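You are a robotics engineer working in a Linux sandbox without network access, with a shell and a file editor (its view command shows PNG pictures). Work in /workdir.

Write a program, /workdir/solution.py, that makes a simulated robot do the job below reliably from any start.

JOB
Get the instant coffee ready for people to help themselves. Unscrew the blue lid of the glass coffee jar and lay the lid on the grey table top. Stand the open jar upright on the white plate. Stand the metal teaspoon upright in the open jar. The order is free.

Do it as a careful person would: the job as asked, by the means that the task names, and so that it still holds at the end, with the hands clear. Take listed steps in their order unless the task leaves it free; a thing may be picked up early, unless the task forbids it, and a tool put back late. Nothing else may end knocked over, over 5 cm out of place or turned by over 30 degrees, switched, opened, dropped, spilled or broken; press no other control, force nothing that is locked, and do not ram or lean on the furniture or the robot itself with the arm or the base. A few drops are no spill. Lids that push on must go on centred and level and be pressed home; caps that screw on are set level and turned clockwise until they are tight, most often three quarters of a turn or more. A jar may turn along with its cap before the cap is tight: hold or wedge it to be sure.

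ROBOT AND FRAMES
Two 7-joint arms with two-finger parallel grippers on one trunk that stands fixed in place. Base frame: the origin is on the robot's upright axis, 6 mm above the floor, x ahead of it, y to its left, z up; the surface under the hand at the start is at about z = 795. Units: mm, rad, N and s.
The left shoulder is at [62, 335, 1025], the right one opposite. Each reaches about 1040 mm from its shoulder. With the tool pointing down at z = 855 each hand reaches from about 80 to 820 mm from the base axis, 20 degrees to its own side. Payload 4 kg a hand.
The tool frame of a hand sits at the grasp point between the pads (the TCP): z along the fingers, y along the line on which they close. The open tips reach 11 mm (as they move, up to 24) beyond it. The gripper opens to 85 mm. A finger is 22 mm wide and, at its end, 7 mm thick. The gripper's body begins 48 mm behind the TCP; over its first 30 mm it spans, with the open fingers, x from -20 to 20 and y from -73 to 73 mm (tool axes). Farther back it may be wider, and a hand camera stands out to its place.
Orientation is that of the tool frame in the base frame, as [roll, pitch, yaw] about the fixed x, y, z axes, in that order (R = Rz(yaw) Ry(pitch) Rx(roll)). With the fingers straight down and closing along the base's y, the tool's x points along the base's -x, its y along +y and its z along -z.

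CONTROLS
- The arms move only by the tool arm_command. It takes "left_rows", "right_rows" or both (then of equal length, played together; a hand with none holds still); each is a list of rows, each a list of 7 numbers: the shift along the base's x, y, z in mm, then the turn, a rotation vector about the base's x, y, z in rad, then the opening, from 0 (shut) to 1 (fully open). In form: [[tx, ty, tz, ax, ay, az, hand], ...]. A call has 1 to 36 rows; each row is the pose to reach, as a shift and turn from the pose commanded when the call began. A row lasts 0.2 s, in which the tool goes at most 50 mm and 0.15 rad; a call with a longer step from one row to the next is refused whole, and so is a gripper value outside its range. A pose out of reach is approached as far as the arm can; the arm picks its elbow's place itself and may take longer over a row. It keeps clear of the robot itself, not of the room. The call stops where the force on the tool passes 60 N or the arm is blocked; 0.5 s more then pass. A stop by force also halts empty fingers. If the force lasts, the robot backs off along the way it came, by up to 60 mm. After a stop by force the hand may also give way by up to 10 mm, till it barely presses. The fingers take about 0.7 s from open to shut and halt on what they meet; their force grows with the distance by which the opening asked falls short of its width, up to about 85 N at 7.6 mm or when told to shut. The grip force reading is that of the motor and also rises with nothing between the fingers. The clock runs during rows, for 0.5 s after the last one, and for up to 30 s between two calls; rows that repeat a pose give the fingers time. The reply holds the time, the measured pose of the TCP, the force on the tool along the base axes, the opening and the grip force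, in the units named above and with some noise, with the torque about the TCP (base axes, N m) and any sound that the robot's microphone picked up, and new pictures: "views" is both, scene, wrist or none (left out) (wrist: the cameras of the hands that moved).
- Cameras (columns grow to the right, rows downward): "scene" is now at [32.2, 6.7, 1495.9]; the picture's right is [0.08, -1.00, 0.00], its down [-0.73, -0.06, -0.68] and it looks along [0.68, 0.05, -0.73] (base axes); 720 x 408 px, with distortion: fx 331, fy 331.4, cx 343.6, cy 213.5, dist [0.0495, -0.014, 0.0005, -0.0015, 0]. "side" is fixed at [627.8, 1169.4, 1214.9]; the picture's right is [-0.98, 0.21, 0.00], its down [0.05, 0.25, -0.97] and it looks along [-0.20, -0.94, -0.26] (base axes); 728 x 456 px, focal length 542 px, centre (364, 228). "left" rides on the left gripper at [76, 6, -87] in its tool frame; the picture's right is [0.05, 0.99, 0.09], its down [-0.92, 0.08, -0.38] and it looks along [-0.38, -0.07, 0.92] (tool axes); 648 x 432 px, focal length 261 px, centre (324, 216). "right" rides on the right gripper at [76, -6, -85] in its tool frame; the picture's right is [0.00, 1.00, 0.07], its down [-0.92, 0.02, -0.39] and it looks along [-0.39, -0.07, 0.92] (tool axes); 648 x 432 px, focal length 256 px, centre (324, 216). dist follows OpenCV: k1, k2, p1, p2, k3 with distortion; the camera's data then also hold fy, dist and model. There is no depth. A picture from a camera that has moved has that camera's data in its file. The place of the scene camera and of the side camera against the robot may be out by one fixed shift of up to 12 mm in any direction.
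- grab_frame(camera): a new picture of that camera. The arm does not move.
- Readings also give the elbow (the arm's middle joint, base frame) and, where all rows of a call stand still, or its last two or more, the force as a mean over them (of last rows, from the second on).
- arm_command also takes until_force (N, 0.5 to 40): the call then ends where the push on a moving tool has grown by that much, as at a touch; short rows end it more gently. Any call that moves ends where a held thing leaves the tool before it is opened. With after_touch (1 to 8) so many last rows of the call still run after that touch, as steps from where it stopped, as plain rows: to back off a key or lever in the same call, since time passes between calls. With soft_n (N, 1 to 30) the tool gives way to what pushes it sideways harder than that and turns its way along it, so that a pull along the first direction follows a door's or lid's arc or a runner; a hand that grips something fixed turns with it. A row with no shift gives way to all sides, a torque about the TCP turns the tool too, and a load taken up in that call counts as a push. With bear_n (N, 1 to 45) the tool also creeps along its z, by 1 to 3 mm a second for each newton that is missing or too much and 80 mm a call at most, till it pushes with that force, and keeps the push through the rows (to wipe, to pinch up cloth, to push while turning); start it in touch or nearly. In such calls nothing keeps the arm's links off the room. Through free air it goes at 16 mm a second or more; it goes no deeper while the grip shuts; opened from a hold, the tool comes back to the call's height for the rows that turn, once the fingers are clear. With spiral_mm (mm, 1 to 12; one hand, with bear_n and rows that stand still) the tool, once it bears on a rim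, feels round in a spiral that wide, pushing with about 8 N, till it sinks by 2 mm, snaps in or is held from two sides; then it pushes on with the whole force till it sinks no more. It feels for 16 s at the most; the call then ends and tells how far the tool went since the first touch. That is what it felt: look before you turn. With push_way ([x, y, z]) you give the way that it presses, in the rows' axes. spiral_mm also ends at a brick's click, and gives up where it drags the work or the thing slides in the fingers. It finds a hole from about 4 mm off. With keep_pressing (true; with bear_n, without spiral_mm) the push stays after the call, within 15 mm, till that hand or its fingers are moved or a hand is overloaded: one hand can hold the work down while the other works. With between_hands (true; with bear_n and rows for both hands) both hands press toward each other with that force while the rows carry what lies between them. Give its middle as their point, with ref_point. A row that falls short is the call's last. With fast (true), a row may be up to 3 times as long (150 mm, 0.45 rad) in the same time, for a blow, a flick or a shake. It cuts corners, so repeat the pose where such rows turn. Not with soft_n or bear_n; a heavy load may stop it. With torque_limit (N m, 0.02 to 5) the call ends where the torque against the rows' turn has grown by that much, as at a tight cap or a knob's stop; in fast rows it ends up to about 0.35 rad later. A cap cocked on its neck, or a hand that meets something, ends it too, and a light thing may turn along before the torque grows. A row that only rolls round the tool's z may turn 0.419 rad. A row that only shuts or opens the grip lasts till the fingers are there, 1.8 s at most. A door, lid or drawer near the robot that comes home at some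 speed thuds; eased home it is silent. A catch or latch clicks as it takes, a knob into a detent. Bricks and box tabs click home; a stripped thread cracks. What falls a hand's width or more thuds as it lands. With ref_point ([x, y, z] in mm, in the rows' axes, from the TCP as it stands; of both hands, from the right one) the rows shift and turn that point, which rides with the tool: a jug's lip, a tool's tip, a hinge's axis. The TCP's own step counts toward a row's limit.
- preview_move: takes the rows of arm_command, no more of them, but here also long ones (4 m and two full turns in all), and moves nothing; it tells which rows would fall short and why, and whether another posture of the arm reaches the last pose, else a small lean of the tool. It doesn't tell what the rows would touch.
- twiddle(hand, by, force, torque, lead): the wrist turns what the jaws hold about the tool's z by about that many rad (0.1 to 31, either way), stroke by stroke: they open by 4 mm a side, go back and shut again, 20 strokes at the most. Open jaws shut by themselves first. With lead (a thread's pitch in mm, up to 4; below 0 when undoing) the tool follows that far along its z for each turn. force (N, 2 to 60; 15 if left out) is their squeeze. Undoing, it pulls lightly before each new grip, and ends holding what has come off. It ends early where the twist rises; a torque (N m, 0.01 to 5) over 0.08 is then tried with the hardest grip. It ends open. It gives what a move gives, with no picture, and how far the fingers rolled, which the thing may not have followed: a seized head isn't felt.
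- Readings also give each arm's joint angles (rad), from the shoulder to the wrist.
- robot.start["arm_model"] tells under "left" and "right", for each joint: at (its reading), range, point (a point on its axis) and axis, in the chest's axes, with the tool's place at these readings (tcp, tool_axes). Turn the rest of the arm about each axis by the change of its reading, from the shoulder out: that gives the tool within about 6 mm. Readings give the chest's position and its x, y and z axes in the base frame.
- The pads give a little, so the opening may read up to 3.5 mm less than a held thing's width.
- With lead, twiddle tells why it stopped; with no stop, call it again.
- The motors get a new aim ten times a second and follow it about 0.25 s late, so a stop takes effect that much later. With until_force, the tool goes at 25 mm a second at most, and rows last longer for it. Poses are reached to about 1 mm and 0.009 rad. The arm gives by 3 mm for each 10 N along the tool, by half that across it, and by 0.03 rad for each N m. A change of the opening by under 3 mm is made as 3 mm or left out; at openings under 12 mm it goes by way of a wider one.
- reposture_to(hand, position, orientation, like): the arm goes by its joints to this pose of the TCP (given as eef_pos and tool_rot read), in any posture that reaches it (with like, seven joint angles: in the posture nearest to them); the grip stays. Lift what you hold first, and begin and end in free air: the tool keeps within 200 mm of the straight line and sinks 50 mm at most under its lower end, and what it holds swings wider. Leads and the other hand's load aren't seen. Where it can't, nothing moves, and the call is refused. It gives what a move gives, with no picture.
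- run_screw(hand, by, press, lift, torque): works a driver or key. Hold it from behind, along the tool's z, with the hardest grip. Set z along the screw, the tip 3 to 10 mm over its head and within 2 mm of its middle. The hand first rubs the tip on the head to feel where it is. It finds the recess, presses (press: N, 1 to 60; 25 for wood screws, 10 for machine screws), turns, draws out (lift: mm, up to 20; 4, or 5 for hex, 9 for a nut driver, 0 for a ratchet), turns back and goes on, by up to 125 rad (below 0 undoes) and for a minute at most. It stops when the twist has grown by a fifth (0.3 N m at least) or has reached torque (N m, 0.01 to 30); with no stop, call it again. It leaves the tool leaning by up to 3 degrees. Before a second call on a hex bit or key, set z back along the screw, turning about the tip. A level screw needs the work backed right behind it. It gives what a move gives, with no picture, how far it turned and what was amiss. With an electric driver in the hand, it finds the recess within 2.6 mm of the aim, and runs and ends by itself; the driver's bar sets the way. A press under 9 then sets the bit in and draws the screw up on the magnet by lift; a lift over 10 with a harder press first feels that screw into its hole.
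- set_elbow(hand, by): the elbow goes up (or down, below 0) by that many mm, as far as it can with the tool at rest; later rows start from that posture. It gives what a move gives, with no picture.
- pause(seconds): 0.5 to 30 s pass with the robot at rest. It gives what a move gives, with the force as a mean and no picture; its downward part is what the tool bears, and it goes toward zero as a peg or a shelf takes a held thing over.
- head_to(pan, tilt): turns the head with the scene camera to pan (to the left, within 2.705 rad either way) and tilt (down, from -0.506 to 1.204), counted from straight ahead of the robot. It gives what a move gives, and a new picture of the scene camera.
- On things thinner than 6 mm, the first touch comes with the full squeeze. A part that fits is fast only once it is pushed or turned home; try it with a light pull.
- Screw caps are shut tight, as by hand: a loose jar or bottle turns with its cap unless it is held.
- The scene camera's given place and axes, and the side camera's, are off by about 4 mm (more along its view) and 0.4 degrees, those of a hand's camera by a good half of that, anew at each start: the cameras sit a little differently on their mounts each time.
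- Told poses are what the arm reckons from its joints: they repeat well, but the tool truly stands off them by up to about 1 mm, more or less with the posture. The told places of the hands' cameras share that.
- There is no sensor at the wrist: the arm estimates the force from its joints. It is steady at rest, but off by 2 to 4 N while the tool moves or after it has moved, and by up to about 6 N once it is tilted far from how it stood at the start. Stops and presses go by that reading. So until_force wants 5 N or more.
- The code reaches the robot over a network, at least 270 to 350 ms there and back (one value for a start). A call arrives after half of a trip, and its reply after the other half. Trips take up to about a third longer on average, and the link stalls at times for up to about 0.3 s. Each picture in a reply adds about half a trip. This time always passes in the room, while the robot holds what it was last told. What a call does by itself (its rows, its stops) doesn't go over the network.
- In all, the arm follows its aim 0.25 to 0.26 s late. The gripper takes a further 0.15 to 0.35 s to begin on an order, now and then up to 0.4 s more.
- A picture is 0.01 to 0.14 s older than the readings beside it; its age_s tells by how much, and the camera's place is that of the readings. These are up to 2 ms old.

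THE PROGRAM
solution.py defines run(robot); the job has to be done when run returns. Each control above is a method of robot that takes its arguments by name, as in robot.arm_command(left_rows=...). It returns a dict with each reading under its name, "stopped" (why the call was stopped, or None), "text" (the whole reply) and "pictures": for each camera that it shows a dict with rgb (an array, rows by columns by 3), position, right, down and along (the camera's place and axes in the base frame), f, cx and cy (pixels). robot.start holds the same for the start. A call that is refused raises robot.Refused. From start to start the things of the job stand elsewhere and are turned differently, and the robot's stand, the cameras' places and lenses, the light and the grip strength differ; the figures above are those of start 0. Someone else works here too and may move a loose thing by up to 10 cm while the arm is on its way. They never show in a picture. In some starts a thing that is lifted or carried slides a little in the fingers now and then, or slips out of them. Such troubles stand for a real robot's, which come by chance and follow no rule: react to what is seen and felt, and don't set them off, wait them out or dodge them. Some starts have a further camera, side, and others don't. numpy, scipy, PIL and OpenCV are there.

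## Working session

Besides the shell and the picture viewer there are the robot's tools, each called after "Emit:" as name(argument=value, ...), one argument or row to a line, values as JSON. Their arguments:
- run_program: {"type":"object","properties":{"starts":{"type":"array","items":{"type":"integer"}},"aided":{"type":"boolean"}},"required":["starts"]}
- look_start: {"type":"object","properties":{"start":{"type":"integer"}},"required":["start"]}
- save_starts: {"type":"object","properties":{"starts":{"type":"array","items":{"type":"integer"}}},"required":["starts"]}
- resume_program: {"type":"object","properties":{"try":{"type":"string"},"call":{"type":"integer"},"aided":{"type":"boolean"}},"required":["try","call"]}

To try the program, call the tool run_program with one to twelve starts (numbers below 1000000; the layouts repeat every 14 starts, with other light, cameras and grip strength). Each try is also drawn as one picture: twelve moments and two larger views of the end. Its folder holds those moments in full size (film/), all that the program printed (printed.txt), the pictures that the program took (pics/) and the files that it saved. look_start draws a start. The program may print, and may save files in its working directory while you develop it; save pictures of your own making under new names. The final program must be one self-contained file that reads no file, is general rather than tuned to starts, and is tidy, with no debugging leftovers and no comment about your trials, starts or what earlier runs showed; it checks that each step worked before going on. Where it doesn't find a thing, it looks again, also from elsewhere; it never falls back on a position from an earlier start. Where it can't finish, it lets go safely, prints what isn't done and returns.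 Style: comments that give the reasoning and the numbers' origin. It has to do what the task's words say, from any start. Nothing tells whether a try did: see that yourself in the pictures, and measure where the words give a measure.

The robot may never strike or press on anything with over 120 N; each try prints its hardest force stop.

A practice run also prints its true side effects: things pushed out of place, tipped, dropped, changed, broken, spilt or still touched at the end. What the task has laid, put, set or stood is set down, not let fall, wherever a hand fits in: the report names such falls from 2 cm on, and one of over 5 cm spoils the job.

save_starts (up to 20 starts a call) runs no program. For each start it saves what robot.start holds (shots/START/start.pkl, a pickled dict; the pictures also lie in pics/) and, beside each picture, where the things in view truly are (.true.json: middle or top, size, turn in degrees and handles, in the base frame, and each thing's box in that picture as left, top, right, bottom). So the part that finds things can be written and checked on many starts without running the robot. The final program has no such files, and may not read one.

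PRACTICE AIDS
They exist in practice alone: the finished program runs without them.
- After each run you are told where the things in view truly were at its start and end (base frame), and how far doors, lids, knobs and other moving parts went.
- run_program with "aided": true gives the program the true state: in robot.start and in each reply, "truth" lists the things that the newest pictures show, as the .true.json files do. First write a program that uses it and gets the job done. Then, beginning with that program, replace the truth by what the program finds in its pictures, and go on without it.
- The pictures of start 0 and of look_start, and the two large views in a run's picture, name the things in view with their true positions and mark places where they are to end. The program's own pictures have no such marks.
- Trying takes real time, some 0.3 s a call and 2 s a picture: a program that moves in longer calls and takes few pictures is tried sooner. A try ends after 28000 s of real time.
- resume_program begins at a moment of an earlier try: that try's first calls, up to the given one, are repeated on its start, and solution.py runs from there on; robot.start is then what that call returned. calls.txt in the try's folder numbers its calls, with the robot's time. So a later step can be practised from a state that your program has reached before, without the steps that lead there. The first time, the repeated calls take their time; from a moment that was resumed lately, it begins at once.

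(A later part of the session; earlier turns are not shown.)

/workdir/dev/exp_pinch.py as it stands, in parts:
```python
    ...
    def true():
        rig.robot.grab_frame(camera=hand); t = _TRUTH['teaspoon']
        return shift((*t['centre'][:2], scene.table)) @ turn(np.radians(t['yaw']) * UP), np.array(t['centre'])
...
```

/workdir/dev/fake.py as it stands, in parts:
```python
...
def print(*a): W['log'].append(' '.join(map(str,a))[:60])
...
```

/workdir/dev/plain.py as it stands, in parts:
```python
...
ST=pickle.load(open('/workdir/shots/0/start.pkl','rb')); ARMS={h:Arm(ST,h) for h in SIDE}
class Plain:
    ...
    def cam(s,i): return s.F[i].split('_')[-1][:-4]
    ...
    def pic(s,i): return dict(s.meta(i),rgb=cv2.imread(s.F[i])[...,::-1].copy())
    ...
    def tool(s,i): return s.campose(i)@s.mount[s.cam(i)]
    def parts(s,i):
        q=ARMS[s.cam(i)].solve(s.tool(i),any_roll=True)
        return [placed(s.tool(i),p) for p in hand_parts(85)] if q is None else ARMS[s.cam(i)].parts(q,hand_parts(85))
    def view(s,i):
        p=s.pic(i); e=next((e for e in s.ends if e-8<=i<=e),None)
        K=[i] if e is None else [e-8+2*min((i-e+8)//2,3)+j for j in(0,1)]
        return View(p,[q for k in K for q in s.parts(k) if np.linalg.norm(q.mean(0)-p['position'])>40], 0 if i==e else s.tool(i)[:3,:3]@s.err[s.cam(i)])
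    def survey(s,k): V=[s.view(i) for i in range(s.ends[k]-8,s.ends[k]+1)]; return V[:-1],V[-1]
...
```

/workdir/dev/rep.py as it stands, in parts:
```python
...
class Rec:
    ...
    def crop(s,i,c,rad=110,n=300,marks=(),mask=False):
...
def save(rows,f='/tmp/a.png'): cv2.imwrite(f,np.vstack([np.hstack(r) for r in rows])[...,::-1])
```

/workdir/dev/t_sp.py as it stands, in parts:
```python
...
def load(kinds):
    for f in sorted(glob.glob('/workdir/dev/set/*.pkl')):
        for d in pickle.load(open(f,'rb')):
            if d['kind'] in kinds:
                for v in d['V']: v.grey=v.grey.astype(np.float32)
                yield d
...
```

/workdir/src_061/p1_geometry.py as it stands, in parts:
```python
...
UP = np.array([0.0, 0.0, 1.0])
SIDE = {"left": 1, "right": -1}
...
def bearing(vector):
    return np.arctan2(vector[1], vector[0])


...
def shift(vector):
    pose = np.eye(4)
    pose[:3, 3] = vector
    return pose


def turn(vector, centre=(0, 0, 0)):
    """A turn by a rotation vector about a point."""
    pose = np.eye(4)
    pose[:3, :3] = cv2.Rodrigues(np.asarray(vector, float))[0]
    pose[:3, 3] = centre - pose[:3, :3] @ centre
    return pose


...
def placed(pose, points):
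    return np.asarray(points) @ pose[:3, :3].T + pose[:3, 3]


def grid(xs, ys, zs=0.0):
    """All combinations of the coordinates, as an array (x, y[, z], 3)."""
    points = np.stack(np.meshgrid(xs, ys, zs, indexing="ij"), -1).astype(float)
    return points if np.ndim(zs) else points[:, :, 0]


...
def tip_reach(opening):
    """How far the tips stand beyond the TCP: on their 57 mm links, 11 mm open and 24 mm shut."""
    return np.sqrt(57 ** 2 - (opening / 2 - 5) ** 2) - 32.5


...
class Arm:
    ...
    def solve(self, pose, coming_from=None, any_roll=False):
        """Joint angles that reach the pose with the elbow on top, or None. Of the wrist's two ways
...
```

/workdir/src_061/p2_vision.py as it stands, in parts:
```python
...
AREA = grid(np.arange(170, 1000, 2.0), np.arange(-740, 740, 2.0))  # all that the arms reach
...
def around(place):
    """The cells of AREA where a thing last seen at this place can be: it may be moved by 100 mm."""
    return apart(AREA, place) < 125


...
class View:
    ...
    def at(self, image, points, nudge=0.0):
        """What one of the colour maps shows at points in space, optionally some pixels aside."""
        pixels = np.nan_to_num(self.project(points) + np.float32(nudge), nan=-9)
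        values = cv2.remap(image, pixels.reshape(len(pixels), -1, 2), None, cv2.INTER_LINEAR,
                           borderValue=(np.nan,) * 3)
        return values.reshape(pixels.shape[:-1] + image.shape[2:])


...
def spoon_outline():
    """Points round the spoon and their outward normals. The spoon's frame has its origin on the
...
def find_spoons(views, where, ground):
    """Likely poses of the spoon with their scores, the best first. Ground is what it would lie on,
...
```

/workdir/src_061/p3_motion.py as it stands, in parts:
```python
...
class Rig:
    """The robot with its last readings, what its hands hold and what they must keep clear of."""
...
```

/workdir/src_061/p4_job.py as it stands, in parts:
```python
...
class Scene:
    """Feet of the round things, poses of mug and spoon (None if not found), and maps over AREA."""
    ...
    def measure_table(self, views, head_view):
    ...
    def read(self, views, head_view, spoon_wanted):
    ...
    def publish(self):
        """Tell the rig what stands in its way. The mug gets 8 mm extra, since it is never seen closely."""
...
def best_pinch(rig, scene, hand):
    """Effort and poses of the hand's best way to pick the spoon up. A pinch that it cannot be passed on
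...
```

View /tmp/a.png

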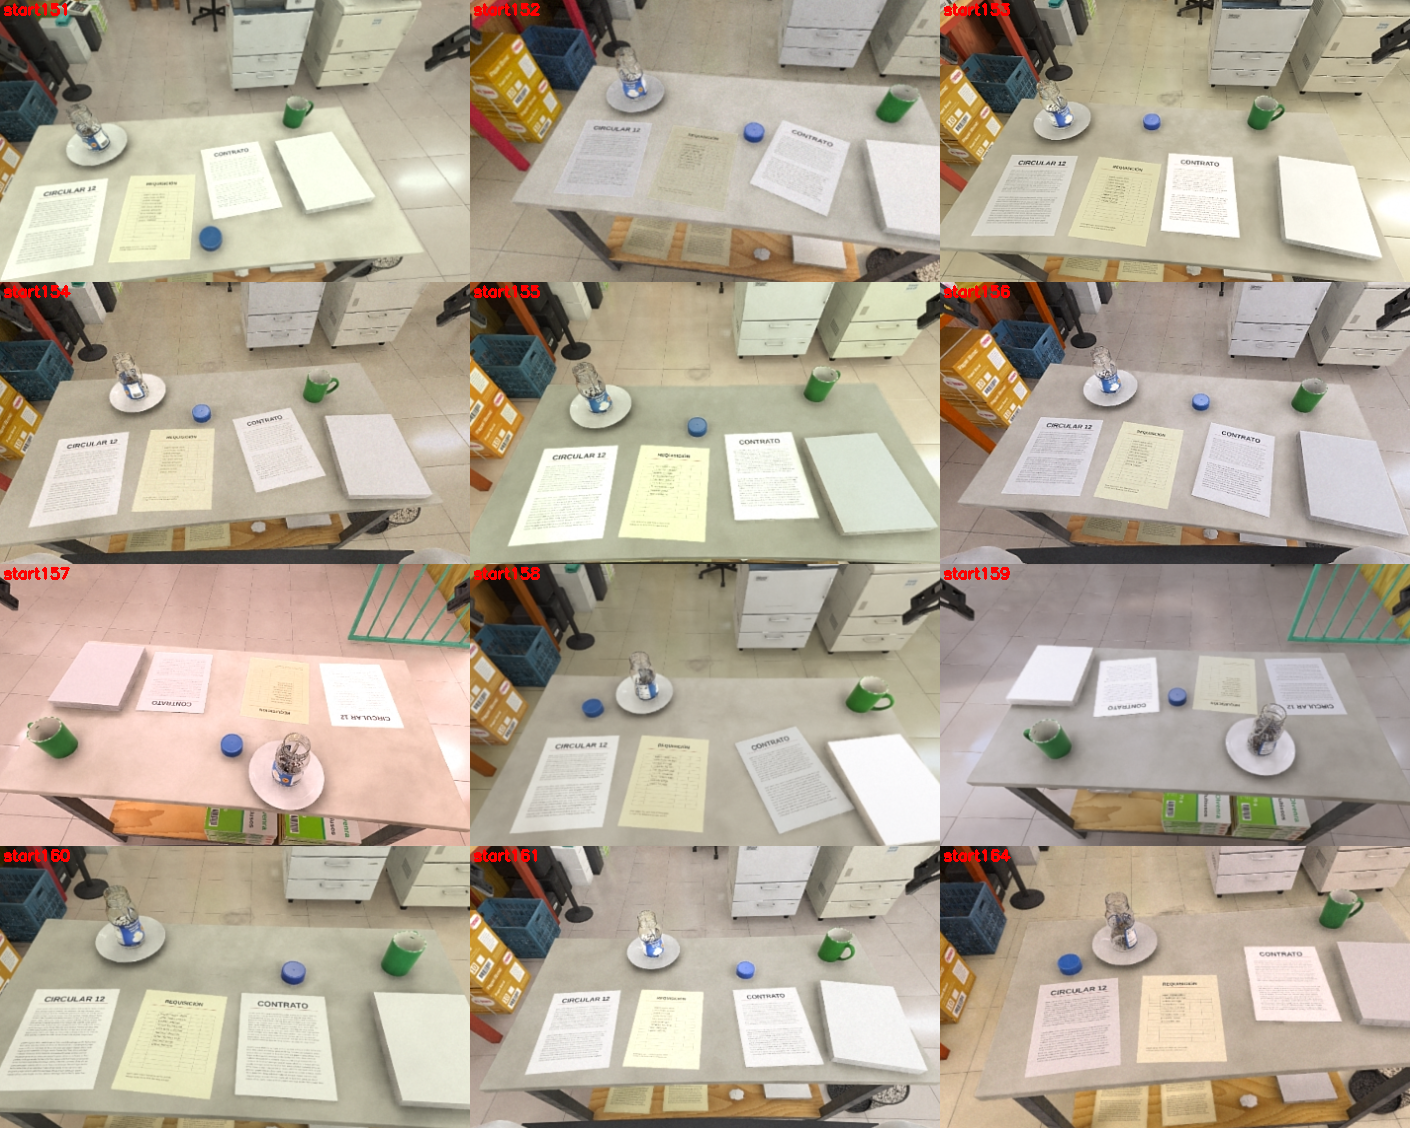

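View /tmp/b.png

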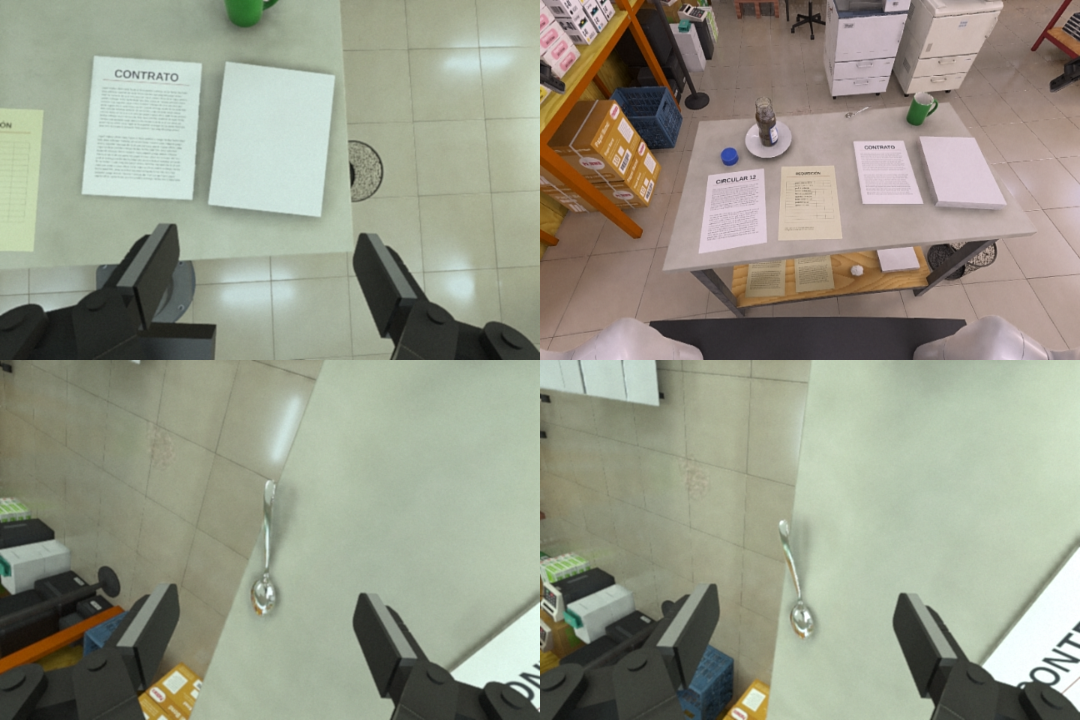

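```bash
cd /workdir && cat > /tmp/t.py <<'E'
exec(open('/workdir/dev/plain.py').read())
P=Plain('061_start150'); ims=[]
for i in P.close[3:]:
    T=P.tool(i); print(i,os.path.basename(P.F[i])[:-4],T[:3,3].round(),end=' | ')
    if T[0,3]>740 and abs(T[1,3]+170)<150: ims.append(P.crop(i,np.array([870.,-170,802]),130,270))
ims=ims[:20]+[ims[0]*0]*(20-len(ims))
save([ims[i:i+5] for i in range(0,20,5)])
E
python /tmp/t.py; sed -n '/^def edge_field/,/^def find_plate/p;/^def spoon_outline/,$p' src/p2_vision.py; sed -n '/^# The spoon/,/^def grip_angle/p' src/p4_job.py
```

```text
12 071_left [ 657.  250. 1126.] | 22 107_right [ 815. -149.  917.] | 32 142_right [ 859. -192.  914.] | 42 176_right [550. 239. 918.] | 43 181_right [ 859. -193.  913.] | 44 183_right [ 871. -187.  913.] | 54 216_right [ 702. -291.  914.] | 55 219_right [ 854. -253.  915.] | 65 250_right [ 858. -253.  914.] | 75 282_right [ 850. -207.  917.] | 85 314_right [ 701. -262.  914.] | 86 316_right [ 849. -208.  917.] | 96 348_right [ 847. -206.  917.] | 106 380_right [550. 239. 917.] | 107 384_right [ 855. -239.  913.] | 108 386_right [ 876. -287.  912.] | 109 388_right [ 858. -296.  914.] | 110 391_right [ 876. -284.  913.] | 111 393_right [ 859. -295.  914.] | 112 395_right [ 702. -295.  914.] | 122 416_right [ 868. -283.  912.] | 123 418_right [ 859. -295.  913.] | 133 450_right [550. 230. 917.] | 134 454_right [ 867. -282.  912.] | 135 456_right [ 859. -295.  913.] | 145 488_right [ 867. -283.  912.] | 146 492_right [549. 242. 916.] | 156 516_right [549. 239. 916.] | 157 520_right [ 856. -238.  913.] | 158 522_right [ 875. -286.  912.] | 168 544_right [ 701. -293.  914.] | 169 547_right [548. 240. 916.] | 170 551_right [ 865. -278.  912.] | 171 553_right [ 861. -319.  913.] | 181 574_right [ 702. -295.  914.]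 | 182 577_right [549. 239. 916.] | 183 581_right [ 869. -283.  912.] | 193 605_right [285. 229. 917.] | 194 608_right [ 867. -281.  912.] | 195 612_right [548. 241. 916.] | 205 635_right [ 703. -336.  913.] | 206 639_right [550. 240. 916.] | 207 643_right [ 869. -278.  911.] | 208 645_right [ 862. -318.  913.] | 218 668_right [548. 240. 917.] | 219 672_right [ 868. -277.  912.] | 220 674_right [ 862. -319.  913.] | 230 694_right [ 703. -336.  913.] | 231 698_right [549. 240. 917.] | 232 702_right [ 855. -240.  913.] | 233 704_right [ 874. -285.  912.] | 243 725_right [ 868. -282.  913.] | 244 727_right [ 863. -318.  914.] | def edge_field(view, points):
    """Edges on a level grid of points, as complex numbers that turn twice as fast as the edge's
    normal. Light on dark and dark on light then count alike, print and grain cancel out, and any
    edge that stands well out of the grain has the same weight."""
    light = view.at(view.grey, points)
    slope = cv2.Sobel(light, -1, 0, 1, scale=1 / 8) + 1j * cv2.Sobel(light, -1, 1, 0, scale=1 / 8)
    grain = max(0.015, 3 * np.nanquantile(np.abs(slope), 0.4))  # most of any picture is plain
    return slope ** 2 / (np.abs(slope) ** 2 + grain ** 2)


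def along_outline(field, outline):
    """For each cell: how well the edges follow a closed outline (in cells) centred there, and
    which share of that outline is in sight."""
    sides = np.roll(outline, -1, axis=0) - outline
    normals = sides[:, 1] - 1j * sides[:, 0]
    half = int(np.abs(outline).max()) + 2
    cells = tuple(np.round(outline + sides / 2 + half).astype(int).T)
    pattern, weight = np.zeros((2 * half + 1,) * 2, np.complex64), np.zeros((2 * half + 1,) * 2, np.float32)
    np.add.at(pattern, cells, normals ** 2 / np.abs(normals))
    np.add.at(weight, cells, np.abs(normals))

    def correlate(image, kernel):
        return cv2.filter2D(np.nan_to_num(image).astype(np.float32), -1, kernel / weight.sum(),
                            borderType=cv2.BORDER_CONSTANT)

    return (correlate(field.real, pattern.real) + correlate(field.imag, pattern.imag),
            correlate(np.isfinite(field), weight))


def find_plate(views, where, table):
def spoon_outline():
    """Points round the spoon and their outward normals. The spoon's frame has its origin on the
    table under its middle, x toward the bowl and z up."""
    along = np.concatenate([[0.1, 2], np.arange(5, 94, 5.0), np.arange(94, 137, 2.5), [138.5, 139.9]])
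    half, height = (np.interp(along, SPOON_SHAPE[:, 0], SPOON_SHAPE[:, i]) for i in (1, 2))
    side = np.column_stack([along - SPOON_LENGTH / 2, half, height])
    points = np.vstack([side, side[::-1] * (1, -1, 1)])
    return points, unit(np.cross(UP, np.roll(points, -1, 0) - np.roll(points, 1, 0)))


def fit_spoon(views, guess):
    """Refine a spoon's pose. The score is high where the picture changes across the outline but
    neither beside it nor, as print does, along it; and that on both sides of handle and bowl."""
    outline, normals = spoon_outline()
    quarter = 2 * (outline[:, 0] > SPOON_NECK - SPOON_LENGTH / 2) + (outline[:, 1] > 0)

    def pose(change):  # a unit moves the outline across itself by about 1 mm at most
        return guess @ shift((2 * change[0], change[1], 0)) @ turn(UP * change[2] / 60)

    def edginess(changes):
        poses = np.array([pose(change) for change in changes])
        turns = poses[:, :3, :3].transpose(0, 2, 1)
        points, outward = outline @ turns + poses[:, None, :3, 3], normals @ turns
        offsets, scores = (2 * np.cross(guess[:3, 2], outward) - outward, -outward, 0, outward, 3 * outward), []
        for view in views:
            pixel = max(1.0, 1.1 * np.linalg.norm(guess[:3, 3] - view.origin) / view.focal[0])
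            greys = np.array([view.at(view.grey, points + pixel * offset) for offset in offsets])
            jumps = np.array([np.ptp(some, axis=0) for some in (greys[:2], greys[1:4], greys[3:])])
            along, across, beside = jumps / (jumps + 0.3)
            scores.append(across - np.maximum(beside, 0.7 * along))
        scores = np.nan_to_num(np.nanmean(scores, 0))
        quarters = np.array([scores[:, quarter == k].mean(1) for k in range(4)])
        return 0.7 * quarters.mean(0) + 0.3 * quarters.min(0)

    change, score = search(edginess, (0, 0, 0), (6, 6, 6), 1.5)
    return pose(change), score


def spoon_match(glitter, edges, angle):
    """For each cell of AREA: how much it looks as if the spoon lay there, turned by that angle.

    It mirrors the room, so it has no colour of its own. Its bowl glitters out to both flanks, and
    the edges at its handle run lengthwise, unlike those of letters, and end with it, unlike a sheet's.
    """
    def excess(image, part, other_part, share):
        kernel = part / part.sum() - share * other_part / other_part.sum()
        return np.maximum(0, cv2.filter2D(image.astype(np.float32), -1, kernel))

    x, y, _ = np.moveaxis(placed(turn(-angle * UP), grid(*[np.arange(-100, 101, 2.0)] * 2)), -1, 0)
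    aside = np.abs(y) - np.interp(x + SPOON_LENGTH / 2, SPOON_SHAPE[:, 0], SPOON_SHAPE[:, 1])
    past, past_neck = np.abs(x) - SPOON_LENGTH / 2, x + SPOON_LENGTH / 2 > SPOON_NECK
    distance = np.maximum(aside, past)
    on, beside, beyond = distance < 0.5, (distance > 5) & (distance < 16), (aside < 3) & (past > 6) & (past < 30)
    flanks = [excess(glitter, on * past_neck * np.maximum(0, 4 + side * y), beside, 0.5) for side in (1, -1)]
    return np.minimum(*flanks) * excess(-(edges * np.exp(-2j * angle)).real, on & ~past_neck, beyond, 1)


def find_spoons(views, where, ground):
    """Likely poses of the spoon with their scores, the best first. Ground is what it would lie on,
    as a point for each cell of AREA."""
    level = ground + 8 * UP
    contrast = np.nanmedian([local_contrast(view.at(view.grey, level), 1) for view in views], 0)
    glitter = np.nan_to_num(np.clip(2.5 * contrast - 0.2, 0, 1), nan=0.3)
    edges = np.nan_to_num(np.nanmean([edge_field(view, level) for view in views], 0))
    angles = np.radians(np.arange(0, 360, 6))
    matches = [spoon_match(glitter, edges, angle) for angle in angles]

    best, fits, found = np.max(matches, 0), [], []
    for cell in peaks(best * where, 14, 6):  # a small gap, since bold print beside the spoon may match better
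        pose = shift(ground[cell]) @ turn(angles[np.argmax([match[cell] for match in matches])] * UP)
        for _ in range(2):  # its shadow can draw the match farther aside than one fit searches
            pose, outline = fit_spoon(views, pose)
        fits.append((pose, outline * best[cell]))
    for pose, score in sorted(fits, key=lambda fit: -fit[1]):
        if all(apart(pose[:3, 3], better[:3, 3]) > 40 for better, _ in found):
            found.append((pose, score))
    note("spoons", [(pose[:2, 3], np.degrees(bearing(pose[:, 0])), 10 * score) for pose, score in found[:3]])
    return found
# The spoon
# ---------------------------------------------------------------------------------------------

# Where to pinch the spoon's edges, from the handle's end, and each place's drawback in rad of lean. At
# 62 mm the handle arches high. The ends are for a spoon that lies on its side, or hard by another thing.
PINCHES = {62: 0.0, 76: 0.3, 116: 0.8, 35: 1.1, 10: 1.3}
BITE = 26  # how much of the handle the second hand takes; this leaves 25 mm between the hands
BITE_OPENING = 40


def handle_grip(angle, facing):
    """In the spoon's frame: the grip on the handle's flat faces, fingers along it or at that angle."""
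    tips = make_pose((BITE - SPOON_LENGTH / 2, 0, 3), heading(0), facing * heading(np.pi / 2))
    return backed(tips @ turn((0, angle, 0), (0, 0, -BITE / 2)), tip_reach(0))


def insertion(rig, hand, jar, spoon_in_tool, play=20):
    """Poses that lead the spoon from over the mouth down to 9 mm over the jar's floor; or None.

    Where the reach asks for it, the spoon leans about the mouth's middle, less and less as the
    bowl goes deeper: it has 20 mm of play to the wall. The last step runs along the spoon.
    """
    mouth, poses = jar + JAR_HEIGHT * UP, []
    # Deeper than this, the links behind the fingers would meet the rim; sooner if they stand askew.
    bottom = JAR_HEIGHT - JAR_FLOOR - 9 - 25 * abs(spoon_in_tool[0, 0])
    for depth in (-30, 30, 70, 110, bottom - 20):
        middle = 7 if depth < 50 else 3  # over the spoon's underside: first of the bowl, then of the fingers
        tip = make_pose(placed(spoon_in_tool, (SPOON_LENGTH / 2, 0, middle)), spoon_in_tool[:3, 0], heading(0))
        upright = make_pose(mouth - depth * UP, -UP, rig.outward(hand, mouth)) @ np.linalg.inv(tip)
        poses.append(rig.leaning(hand, upright, min(0.55, play / max(depth, 1)), mouth))
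    if rig.arms[hand].follow(poses) is None:
        return None
    along = poses[-1][:3, :3] @ spoon_in_tool[:3, 0]
    return poses + [shift(20 * along) @ poses[-1]]


def handover(rig, scene, giver, spoon_in_tool, angle, margin):
    """Poses for the giving hand (offer, away) and the taking hand (ready, grip); or None.

    With the spoon slanting, bowl down, both hands can come from above and meet low over the table.
    """
    taker = OTHER[giver]
    if angle is None:
        return None
    taking_hand = placed(spoon_in_tool @ handle_grip(angle, SIDE[taker]), np.vstack(hand_parts(BITE_OPENING)))
    if cKDTree(taking_hand).query(np.vstack(hand_parts(pinch_opening(spoon_in_tool))))[0].min() < margin:
        return None
    for height, slope, swing, x, y in itertools.product((45, 130, 220), (0.8, 1.1, 0.5), (0, 0.5, -0.5),
                                                        (500, 420, 580), (0, 120, -120)):
        toward = heading(SIDE[taker] * np.pi / 2 + swing)
        along = -toward * np.cos(slope) - UP * np.sin(slope)
        middle = (x, y, scene.table + height + np.sin(slope) * SPOON_LENGTH / 2)
        spoon = make_pose(middle, UP * np.cos(slope) - toward * np.sin(slope), along)
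        offer, grip = spoon @ np.linalg.inv(spoon_in_tool), spoon @ handle_grip(angle, SIDE[taker])
        giving, taking = [offer, backed(offer, 100)], [backed(grip, 100), grip]
        if (rig.gap(placed(spoon, SHAPES["spoon"]), ("table",)) > 35 and
                rig.feasible(giver, giving, BITE_OPENING, 35) and rig.feasible(taker, taking, BITE_OPENING, 35)):
            return giving, taking
    return None


def grip_angle(rig, scene, hand):
```

View /tmp/a.png

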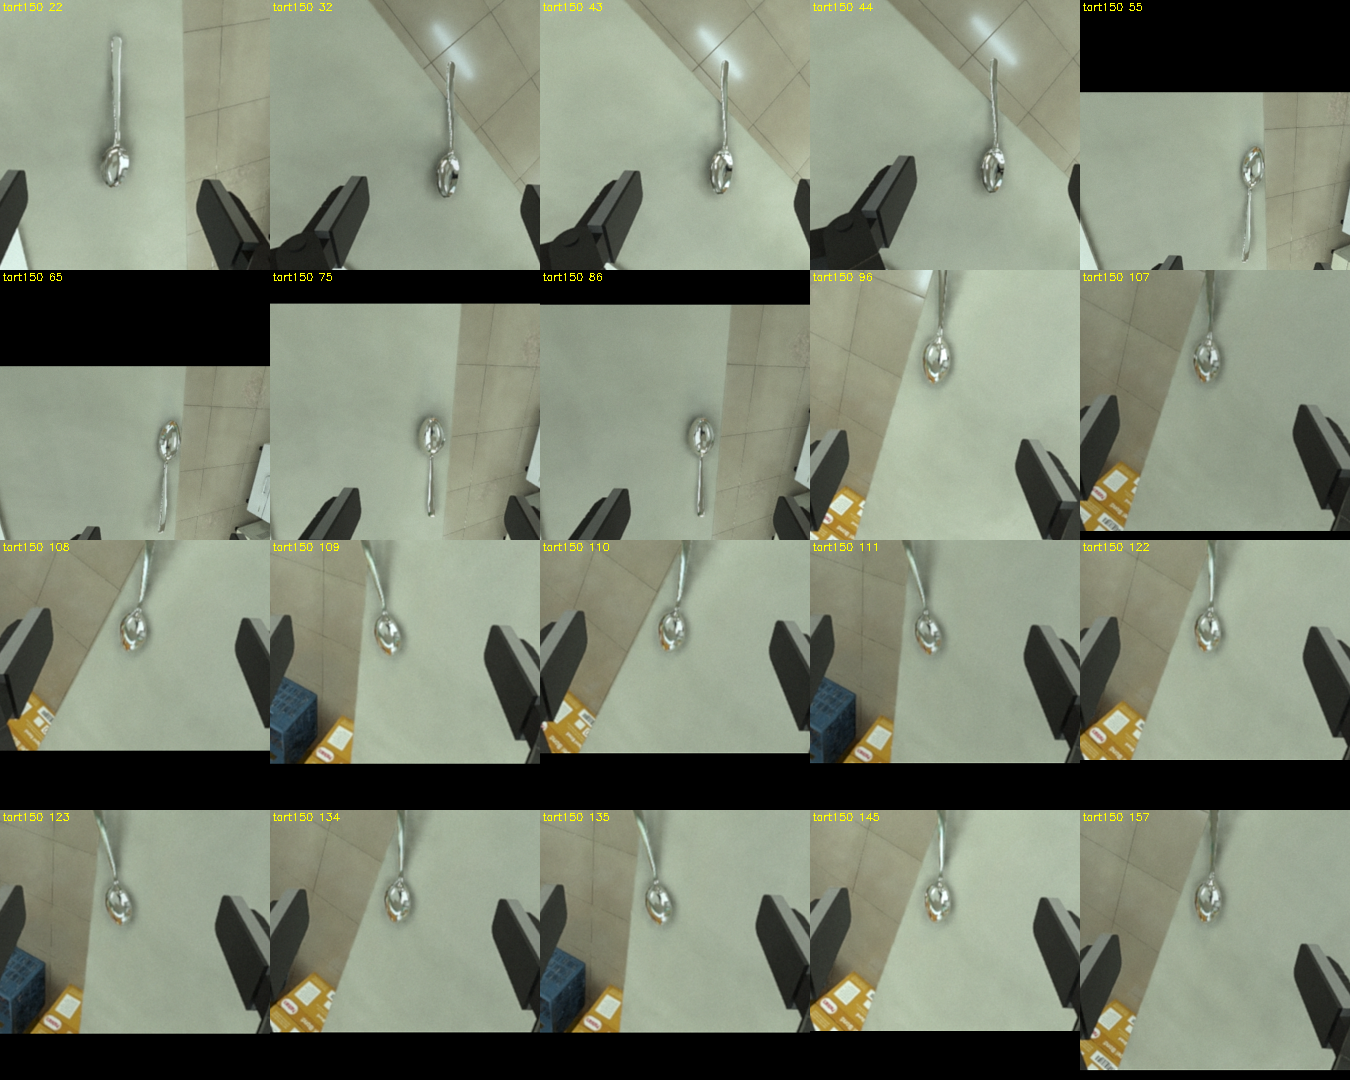

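```bash
cd /workdir && cat > /tmp/t.py <<'E'
exec(open('/workdir/dev/plain.py').read())
P=Plain('061_start150'); c=np.array([900.,-240,802])
def ortho(i,z=802):
    V=P.view(i); g=grid(np.arange(820,980,.5),np.arange(-360,-130,.5),z)
    g=g.reshape(320,460,3)
    im=V.at(P.pic(i)['rgb'].astype(np.float32),g); im=np.nan_to_num(im).astype(np.uint8)[::-1,::-1].copy(); cv2.putText(im,f'{i} {V.origin.round()}',(2,12),0,.45,(255,255,0)); return im
e=P.ends[-1]; print(e)
ims=[ortho(i) for i in (243,244,108,107,e-3,e-5,e-6,e-4,96)]
save([ims[:3],ims[3:6],ims[6:]])
E
python /tmp/t.py
```

```text
242
```

View /tmp/a.png

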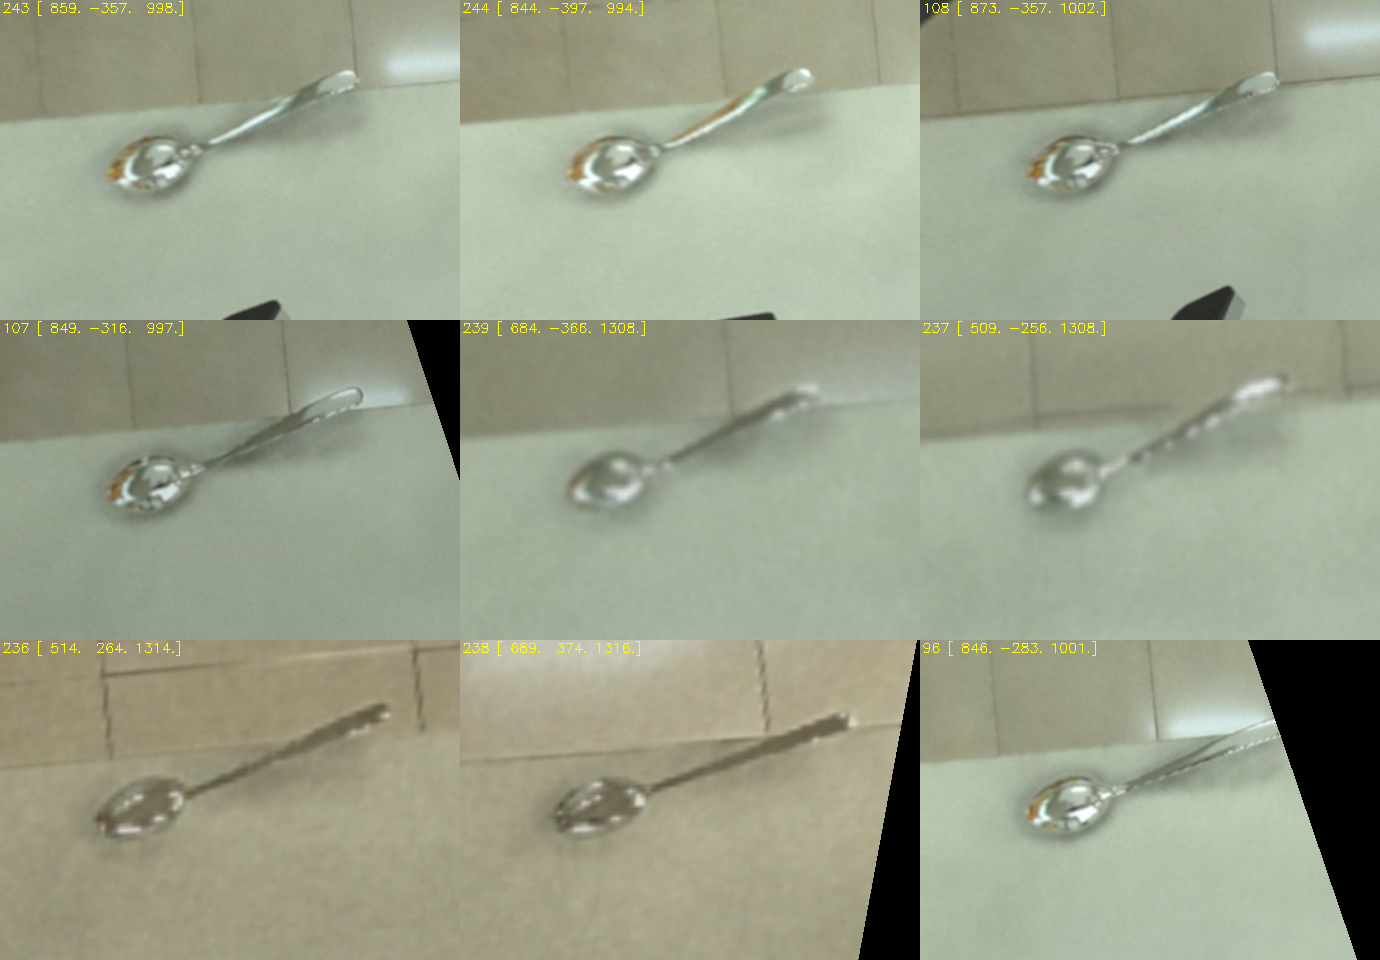

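```bash
cd /workdir && cat dev/exp_pinch.py dev/t_face.py dev/picks.py; grep -l "exp_pinch\|EXP" runs/*/solution.py runs/*/printed.txt 2>/dev/null | head; for d in runs/05[4-7]*; do echo $d; head -30 $d/printed.txt | cut -c1-170; done
```

```text
# comparison of pinches, by the true state
def _real_run(robot):
    rig = Rig(robot); scene = Scene(rig); rig.call("head_to", pan=0.0, tilt=0.95)
    scene.survey(True); scene.begun = True; home = scene.spoon.copy(); out = {}
    hand = min(SIDE, key=lambda h: apart(home[:3, 3], rig.arms[h].shoulder))
    def true():
        rig.robot.grab_frame(camera=hand); t = _TRUTH['teaspoon']
        return shift((*t['centre'][:2], scene.table)) @ turn(np.radians(t['yaw']) * UP), np.array(t['centre'])
    rig.travel(hand, next(pinches(rig, scene, hand))[1][0])
    for n in range(24):
        place, clearance = key = ((62, 1.5), (76, 0.5), (84, 0.5))[n % 3]
        PINCHES.clear(); PINCHES[place] = 0; res = '?'
        try:
            scene.spoon, c = true()
            over, near, grip = next(pinches(rig, scene, hand))[1]
            rig.grip(hand, 22); rig.travel(hand, over); rig.move(hand, [near], 20.0); rig.feel(hand, -36 * UP)
            rig.move(hand, [shift(clearance * UP) @ rig.tool(hand)])
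            res = 'miss'
            if rig.take(hand, "spoon", scene.spoon):
                w = rig.width(hand); a = placed(np.linalg.inv(rig.tool(hand)), true()[1]); res = 'LOST1'
                rig.move(hand, [near, over], 20.0)
                if rig.holder('spoon'):
                    res = 'LOST2'
                    grip = home @ np.linalg.inv(rig.loads[hand][1]); grip = grip if rig.arms[hand].solve(grip) is not None else scene.spoon @ np.linalg.inv(rig.loads[hand][1])
                    rig.move(hand, [shift(-60 * rig.outward(hand, c)) @ over], 20.0); rig.travel(hand, rig.above(hand, grip, 60))
                    if rig.holder('spoon'):
                        b = placed(np.linalg.inv(rig.tool(hand)), true()[1]); res = f'{np.linalg.norm(b - a):.0f}(w{w:.0f})'
                        rig.move(hand, [shift(25 * UP) @ grip]); rig.feel(hand, -40 * UP)
        except (Setback, robot.Refused, StopIteration) as setback:
            note("Setback:", setback)
        out.setdefault(key, []).append(res)
        rig.release(hand, 30); rig.move(hand, [rig.above(hand, rig.tool(hand), scene.table + 110 - rig.tool(hand)[2, 3])])
    for key in out: print(key, *out[key])

def _real_run(robot):
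    rig = Rig(robot); scene = Scene(rig)
    scene.survey(True); scene.table = 789.0; scene.begun = True; scene.publish(); note("survey", scene); note(_TRUTH.get('teaspoon'))
    scene.ground[..., 2] = scene.table; scene.spoon[2, 3] = scene.table
    hand, (over, near, grip) = reach_spoon(rig, scene)
    note('grip', grip, 'rel', np.linalg.solve(scene.spoon, grip))
    for clearance in (1.5, -1, -3):
        rig.grip(hand, 22); rig.travel(hand, over); rig.move(hand, [near], 10.0, TOUCH_FORCE); rig.feel(hand, -36 * UP)
        rig.move(hand, [shift(clearance * UP) @ rig.tool(hand)]); robot.grab_frame(camera=hand)
        rig.grip(hand, 0); note(rig.state['text'][:900]); robot.grab_frame(camera=hand); note(_TRUTH.get('teaspoon'))
        try: rig.move(hand, [near], 5.0)
        except Setback as e: note(e)
        robot.grab_frame(camera=hand); note(_TRUTH.get('teaspoon'))
        rig.move(hand, [shift(4 * UP) @ grip], 5.0)
exec(open('/workdir/dev/rep.py').read())
def note(*a): pass
for name in sys.argv[1:]:
    rec=pickle.load(open(f'/workdir/runs/{name}/rec.pkl','rb')); W={int(l.split()[0][1:]):l for l in open(f'/workdir/runs/{name}/log.txt') if l.startswith('#')}
    T={}; print(name)
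    for i,r in enumerate(rec):
        if isinstance(r[2],dict):
            for t in r[2].get('truth') or []: T[t['name']]=t
        if 'pick_spoon/take' in W.get(i,''):
            h='left' if 'left_rows' in r[1] else 'right'; o=r[2]; t=T['teaspoon']
            P=shift(o[h+'_eef_pos']); P[:3,:3]=Rotation.from_euler('xyz',o[h+'_tool_rot']).as_matrix()
            tip=placed(P,tip_reach(o[h+'_grip_width'])*UP); e=turn(-np.radians(t['yaw'])*UP)[:3,:3]@(tip-t['centre'])
            lost=next((k for k in range(1,6) if i+k<len(rec) and isinstance(rec[i+k][2],dict) and rec[i+k][2].get(h+'_grip_width',9)<1.2),'')
            print(f"  #{i} {h[0]} along {e[0]+70:.0f} side {e[1]:.1f} tipz-foot {tip[2]-t['foot_top_z'][0]:.1f} top-tip {t['foot_top_z'][1]-tip[2]:.1f} tilt {t['tilt']} lean {np.degrees(np.arccos(-P[2,2])):.0f} Ftouch {rec[i-2][2][h+'_ft_force'][2]} Fup {rec[i-1][2][h+'_ft_force'][2]} F {np.array(o[h+'_ft_force'])} w {o[h+'_grip_width']} -> {rec[i+1][2].get(h+'_grip_width')} g {o[h+'_grasp_force']:.0f} lost {lost}")
runs/054_start107
calls 53 real 268 cpu 21
runs/055_start107
calls 0 real 0 cpu 0
Traceback (most recent call last):
  File "solution.py", line 1849, in run
    try: _real_run(spy)
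         ~~~~~~~~~^^^^^
  File "solution.py", line 1857, in _real_run
    note(rig.angles('left'), rig.angles('right'), rig.tool('right'), rig.width('left'))
    ~~~~^^^^^^^^^^^^^^^^^^^^^^^^^^^^^^^^^^^^^^^^^^^^^^^^^^^^^^^^^^^^^^^^^^^^^^^^^^^^^^^
  File "solution.py", line 1821, in note
    if a[0] == 'survey': a = ('SURVEY z', a[1].table, *[_err(a[1], n) + ';' for n in ('jar', 'lid', 'plate', 'spoon', 'mug')])
       ^^^^^^^^^^^^^^^^
ValueError: The truth value of an array with more than one element is ambiguous. Use a.any() or a.all()
runs/056_start107
calls 1 real 9 cpu 0
runs/057_start107
calls 1 real 4 cpu 0
Traceback (most recent call last):
  File "solution.py", line 1849, in run
    try: _real_run(spy)
         ~~~~~~~~~^^^^^
  File "solution.py", line 1858, in _real_run
    note('aim', backed(rig.tool('right'), 100)); rig.move('right', [backed(rig.tool('right'), 100)], 20.0)
                                                 ~~~~~~~~^^^^^^^^^^^^^^^^^^^^^^^^^^^^^^^^^^^^^^^^^^^^^^^^^
  File "solution.py", line 802, in move
    raise Setback(f"the {hand} hand fell short of its aim")
<run_path>.Setback: the right hand fell short of its aim
```

```bash
cd /workdir && cat > /tmp/t.py <<'E'
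exec(open('/workdir/dev/plain.py').read())
P=Plain('061_start150')
class R: 
    def holder(s,n): return None
sc=Scene(R()); V,H=P.survey(0); sc.read(V,H,True); print(sc.table)
def ortho(i):
    V=P.view(i); spot=np.array([890.,-220,sc.table])
    F=find_spoons([V],around(spot)&(sc.inside>0),sc.ground)
    print(i,[(p[:2,3].round(),round(np.degrees(bearing(p[:,0]))),round(float(s),3)) for p,s in F[:2]])
    return P.crop(i,F[0][0][:3,3],95,270,[(placed(F[0][0],spoon_outline()[0]),(255,0,0))])
ims=[ortho(i) for i in (22,32,43,44,55,65,75,86,96,107,108,109,122,243,244)]
save([ims[:5],ims[5:10],ims[10:]])
E
python /tmp/t.py
```

```text
797.25
22 [(array([ 850., -150.]), -95, 0.085), (array([ 885., -236.]), 131, 0.003)]
32 [(array([ 907., -195.]), -128, 0.056), (array([ 860., -272.]), 72, 0.009)]
43 [(array([ 915., -193.]), -132, 0.055), (array([ 857., -270.]), 66, 0.007)]
44 [(array([ 913., -196.]), -135, 0.064), (array([ 862., -271.]), 73, 0.008)]
55 [(array([ 905., -247.]), 91, 0.056), (array([ 854., -206.]), 8, 0.002)]
65 [(array([ 909., -250.]), 96, 0.057), (array([ 862., -205.]), 9, 0.002)]
75 [(array([ 901., -243.]), 99, 0.043), (array([ 916., -148.]), -97, 0.005)]
86 [(array([ 901., -243.]), 99, 0.046), (array([916., -95.]), 101, 0.004)]
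96 [(array([ 912., -253.]), 115, 0.039), (array([ 752., -229.]), 84, 0.004)]
107 [(array([ 916., -255.]), 117, 0.031), (array([ 753., -247.]), 86, 0.006)]
108 [(array([ 903., -260.]), 98, 0.024), (array([ 928., -291.]), 104, 0.011)]
109 [(array([ 913., -254.]), 120, 0.021), (array([ 903., -158.]), -98, 0.01)]
122 [(array([ 904., -260.]), 99, 0.024), (array([ 908., -159.]), -101, 0.006)]
243 [(array([ 904., -260.]), 100, 0.022), (array([ 903., -158.]), -97, 0.007)]
244 [(array([ 903., -255.]), 98, 0.02), (array([ 907., -159.]), -102, 0.012)]
```

View /tmp/a.png

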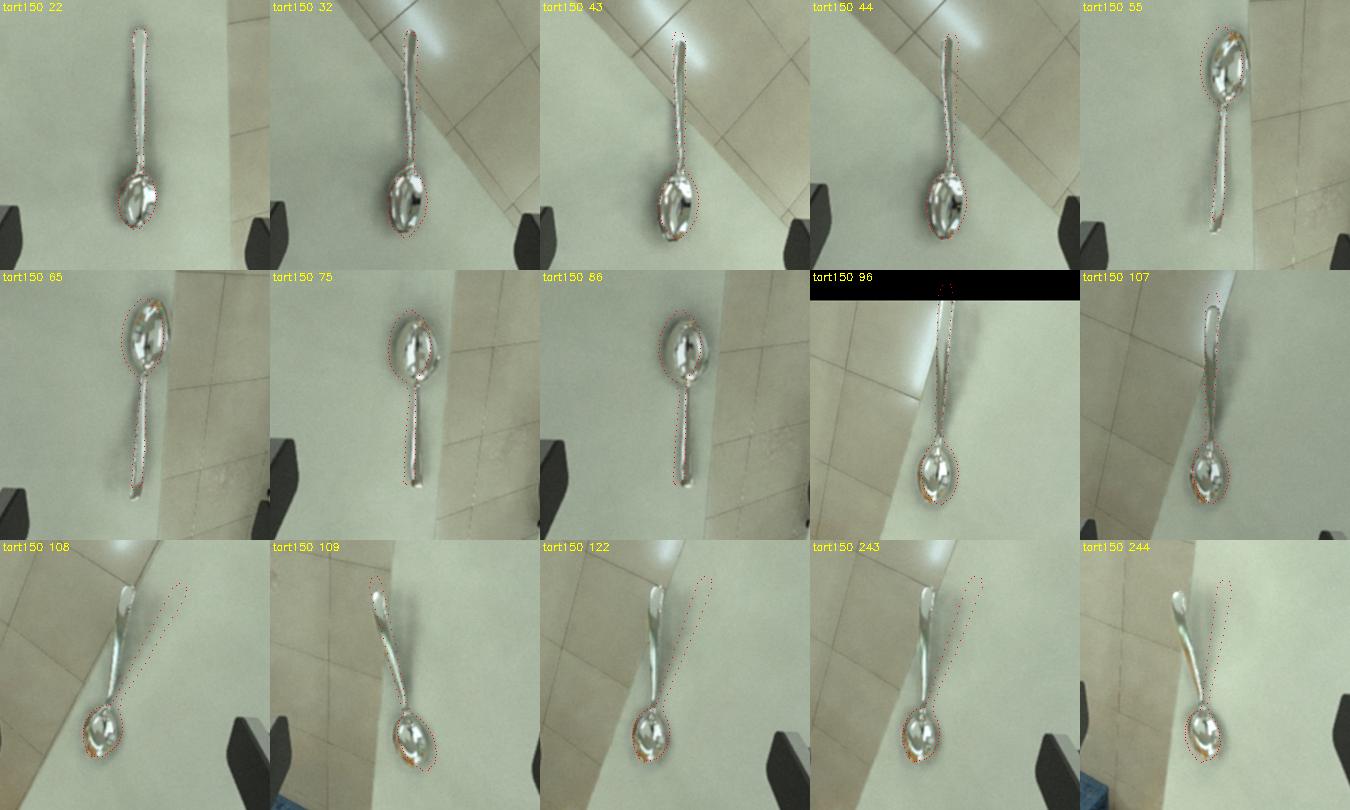

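```bash
cd /workdir && sed -n '/^def tip_reach/,/^class Arm/p' src/p1_geometry.py; head -30 dev/exp_drag.py | cut -c1-200; cat > dev/t_lean.py <<'E'
exec(open('/workdir/dev/plain.py').read())
class Rb: start=ST
S={}
for d in sorted(sum([glob.glob(f'/workdir/runs/{r}_*') for r in '041 042 049 050 053 058 059 061 062'.split()],[])):
    s=int(d.split('start')[1]); t=''.join('s' if 'left the tool' in l or 'slipped' in l else 'm' if 'missed the spoon' in l else '' for l in open(d+'/printed.txt'))
    S.setdefault(s%14,[]).append(t[:7] or '-')
for L in range(14):
    T={}
    for s in range(L+14,130,14):
        for f in glob.glob(f'/workdir/shots/{s}/pics/*.true.json'):
            for t in json.load(open(f))['things']: T[t['name']]=t
    rig=Rig(Rb); sc=Scene(rig); sc.table=T['coffee jar']['foot_top_z'][0]; sc.plate=np.r_[T['side plate']['centre'][:2],sc.table]; sc.jar=sc.plate+6*UP; sc.publish()
    t=T['teaspoon']; sc.spoon=shift((*t['centre'][:2],sc.table))@turn(np.radians(t['yaw'])*UP)
    e,h=min((best_pinch(rig,sc,h)[0],h) for h in SIDE); g=best_pinch(rig,sc,h)[1][2]; r=np.linalg.solve(sc.spoon,g)
    print(L,h[0],t['centre'][:2],'lean along %.2f across %.2f'%(r[0,2],r[1,2]),'tip',(placed(r,tip_reach(7)*UP)+(70,0,0)).round(1),*S[L])
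E
python dev/t_lean.py
```

```text
def tip_reach(opening):
    """How far the tips stand beyond the TCP: on their 57 mm links, 11 mm open and 24 mm shut."""
    return np.sqrt(57 ** 2 - (opening / 2 - 5) ** 2) - 32.5


@functools.cache
def hand_parts(opening):
    """The hand as convex clouds of points in its tool frame, the two fingers first."""
    span, tip, inner = np.linspace, tip_reach(opening), opening / 2
    finger = grid([-11, 11], [inner, inner + 14], span(tip - 40, tip, 3)).reshape(-1, 3)
    links = np.vstack([grid([-20, 20], [inner, inner + 22], tip - 42),
                       grid([-20, 20], [inner / 2 + 5, max(inner + 32, 50)], -55),
                       grid([-20, 20], [10, 66], -85)]).reshape(-1, 3)
    camera = grid(span(63, 98, 3), [-13, 13], span(-115, -80, 3))
    vision_module = grid(span(33, 80, 3), span(-45, 45, 4), [-165, -130])
    plug = grid([-56, -32], [-14, 14], span(-120, -80, 3))
    palm = grid([-20, 20], span(-38, 38, 3), [-78, -48])
    body = rings([(38, -78), (38, -115)] + [(46, z) for z in span(-150, -350, 6)])
    mirror = (1, -1, 1)
    parts = [finger, finger * mirror, links, links * mirror, palm, plug, body, camera, vision_module]
    return [part.reshape(-1, 3) for part in parts]


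class Arm:

def _real_run(robot):
    rig = Rig(robot); h = 'left'
    def tr(tag):
        o = robot.grab_frame(camera='right')
        print(tag, [(t['centre'], t['tilt']) for t in o['truth'] if t['name'] in ('coffee jar', 'side plate')], rig.width(h))
    g = rig.grip
    def grip(*a): g(*a); tr('grip %s' % (a,))
    rig.grip = grip
    rig.holder = lambda name: h
    home = rig.tool(h)
    rig.leave(h, 'jar', [backed(home, 50)])
    rig.move(h, [backed(home, 90)], 15.0); tr('end')
0 r [661.0, -61.0] lean along 0.00 across -0.00 tip [62.   0.  -0.3] m s - m - s - m -
1 r [623.0, -104.0] lean along 0.00 across 0.00 tip [62.   0.  -0.3] m - - s - - m ss
2 r [728.0, -281.0] lean along 0.00 across -0.00 tip [62.  -0.  -0.3] - m - - - s - m
3 l [304.0, 31.0] lean along 0.00 across -0.00 tip [62.   0.  -0.3] - - - - - m - -
4 r [531.0, -125.0] lean along 0.00 across -0.00 tip [62.   0.  -0.3] - - s - - - - -
5 l [413.0, 70.0] lean along 0.00 across -0.00 tip [62.   0.  -0.3] - - - ss - - m s
6 r [665.0, -260.0] lean along -0.00 across 0.00 tip [62.   0.  -0.3] - - m - - - -
7 r [661.0, -301.0] lean along 0.00 across 0.00 tip [62.   0.  -0.3] - - - - - - mssssm -
8 r [598.0, -363.0] lean along -0.00 across -0.00 tip [62.   0.  -0.3] sm m sm - ss ssmm -
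9 r [601.0, -222.0] lean along -0.00 across -0.00 tip [62.  -0.  -0.3] s ss sssssmm - - m -
10 r [849.0, -150.0] lean along -0.09 across 0.28 tip [62.   0.1  7.8] - m s - - s smsmmmm -
11 r [762.0, -126.0] lean along 0.02 across 0.05 tip [62.   0.   1.1] ms - - m - sss -
12 r [770.0, -281.0] lean along -0.03 across -0.04 tip [62. -0.  1.] - ssm - m - - sss -
13 r [603.0, -205.0] lean along 0.00 across -0.00 tip [62.   0.  -0.3] - s - - - - m
```

```bash
cd /workdir && cat > dev/mk_close.py <<'E'
# close looks at the lying spoon, with the survey's maps
exec(open('/workdir/dev/plain.py').read())
from multiprocessing import Pool
cv2.setNumThreads(1)
class R: 
    def holder(s,n): return None
def one(name):
    P=Plain(name); sc=Scene(R()); V,H=P.survey(0); sc.measure_table(V,H); out=[]
    for i in P.close:
        T=P.tool(i)
        if T[2,2]<-.85 and 100<T[2,3]-sc.table<128 and i>P.ends[1]:
            spot=T[:3,3]+T[:3,2]*(sc.table-T[2,3])/T[2,2]; p=P.pic(i)
            F=find_spoons([P.view(i)],around(spot)&(sc.inside>0),AREA+sc.table*UP)
            if F and F[0][1]>0.015:
                out.append(dict(name=name,i=i,n=len(out),spot=spot,T=T,pic=p,screens=[q for q in P.parts(i) if np.linalg.norm(q.mean(0)-p['position'])>40],corr=T[:3,:3]@P.err[P.cam(i)],F=F))
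    return out
names=[os.path.basename(d) for r in sys.argv[1:] for d in sorted(glob.glob(f'/workdir/runs/{r}_*'))]
D=sum(Pool(2).map(one,names,1),[]); pickle.dump(D,open('/workdir/dev/close.pkl','wb')); print(len(D))
E
time python dev/mk_close.py 049 050 053 058 059 061 062
```

```text
Still running in the background as job /tmp/bash_jobs.1000/6099814191f4 (pid 17982).
```

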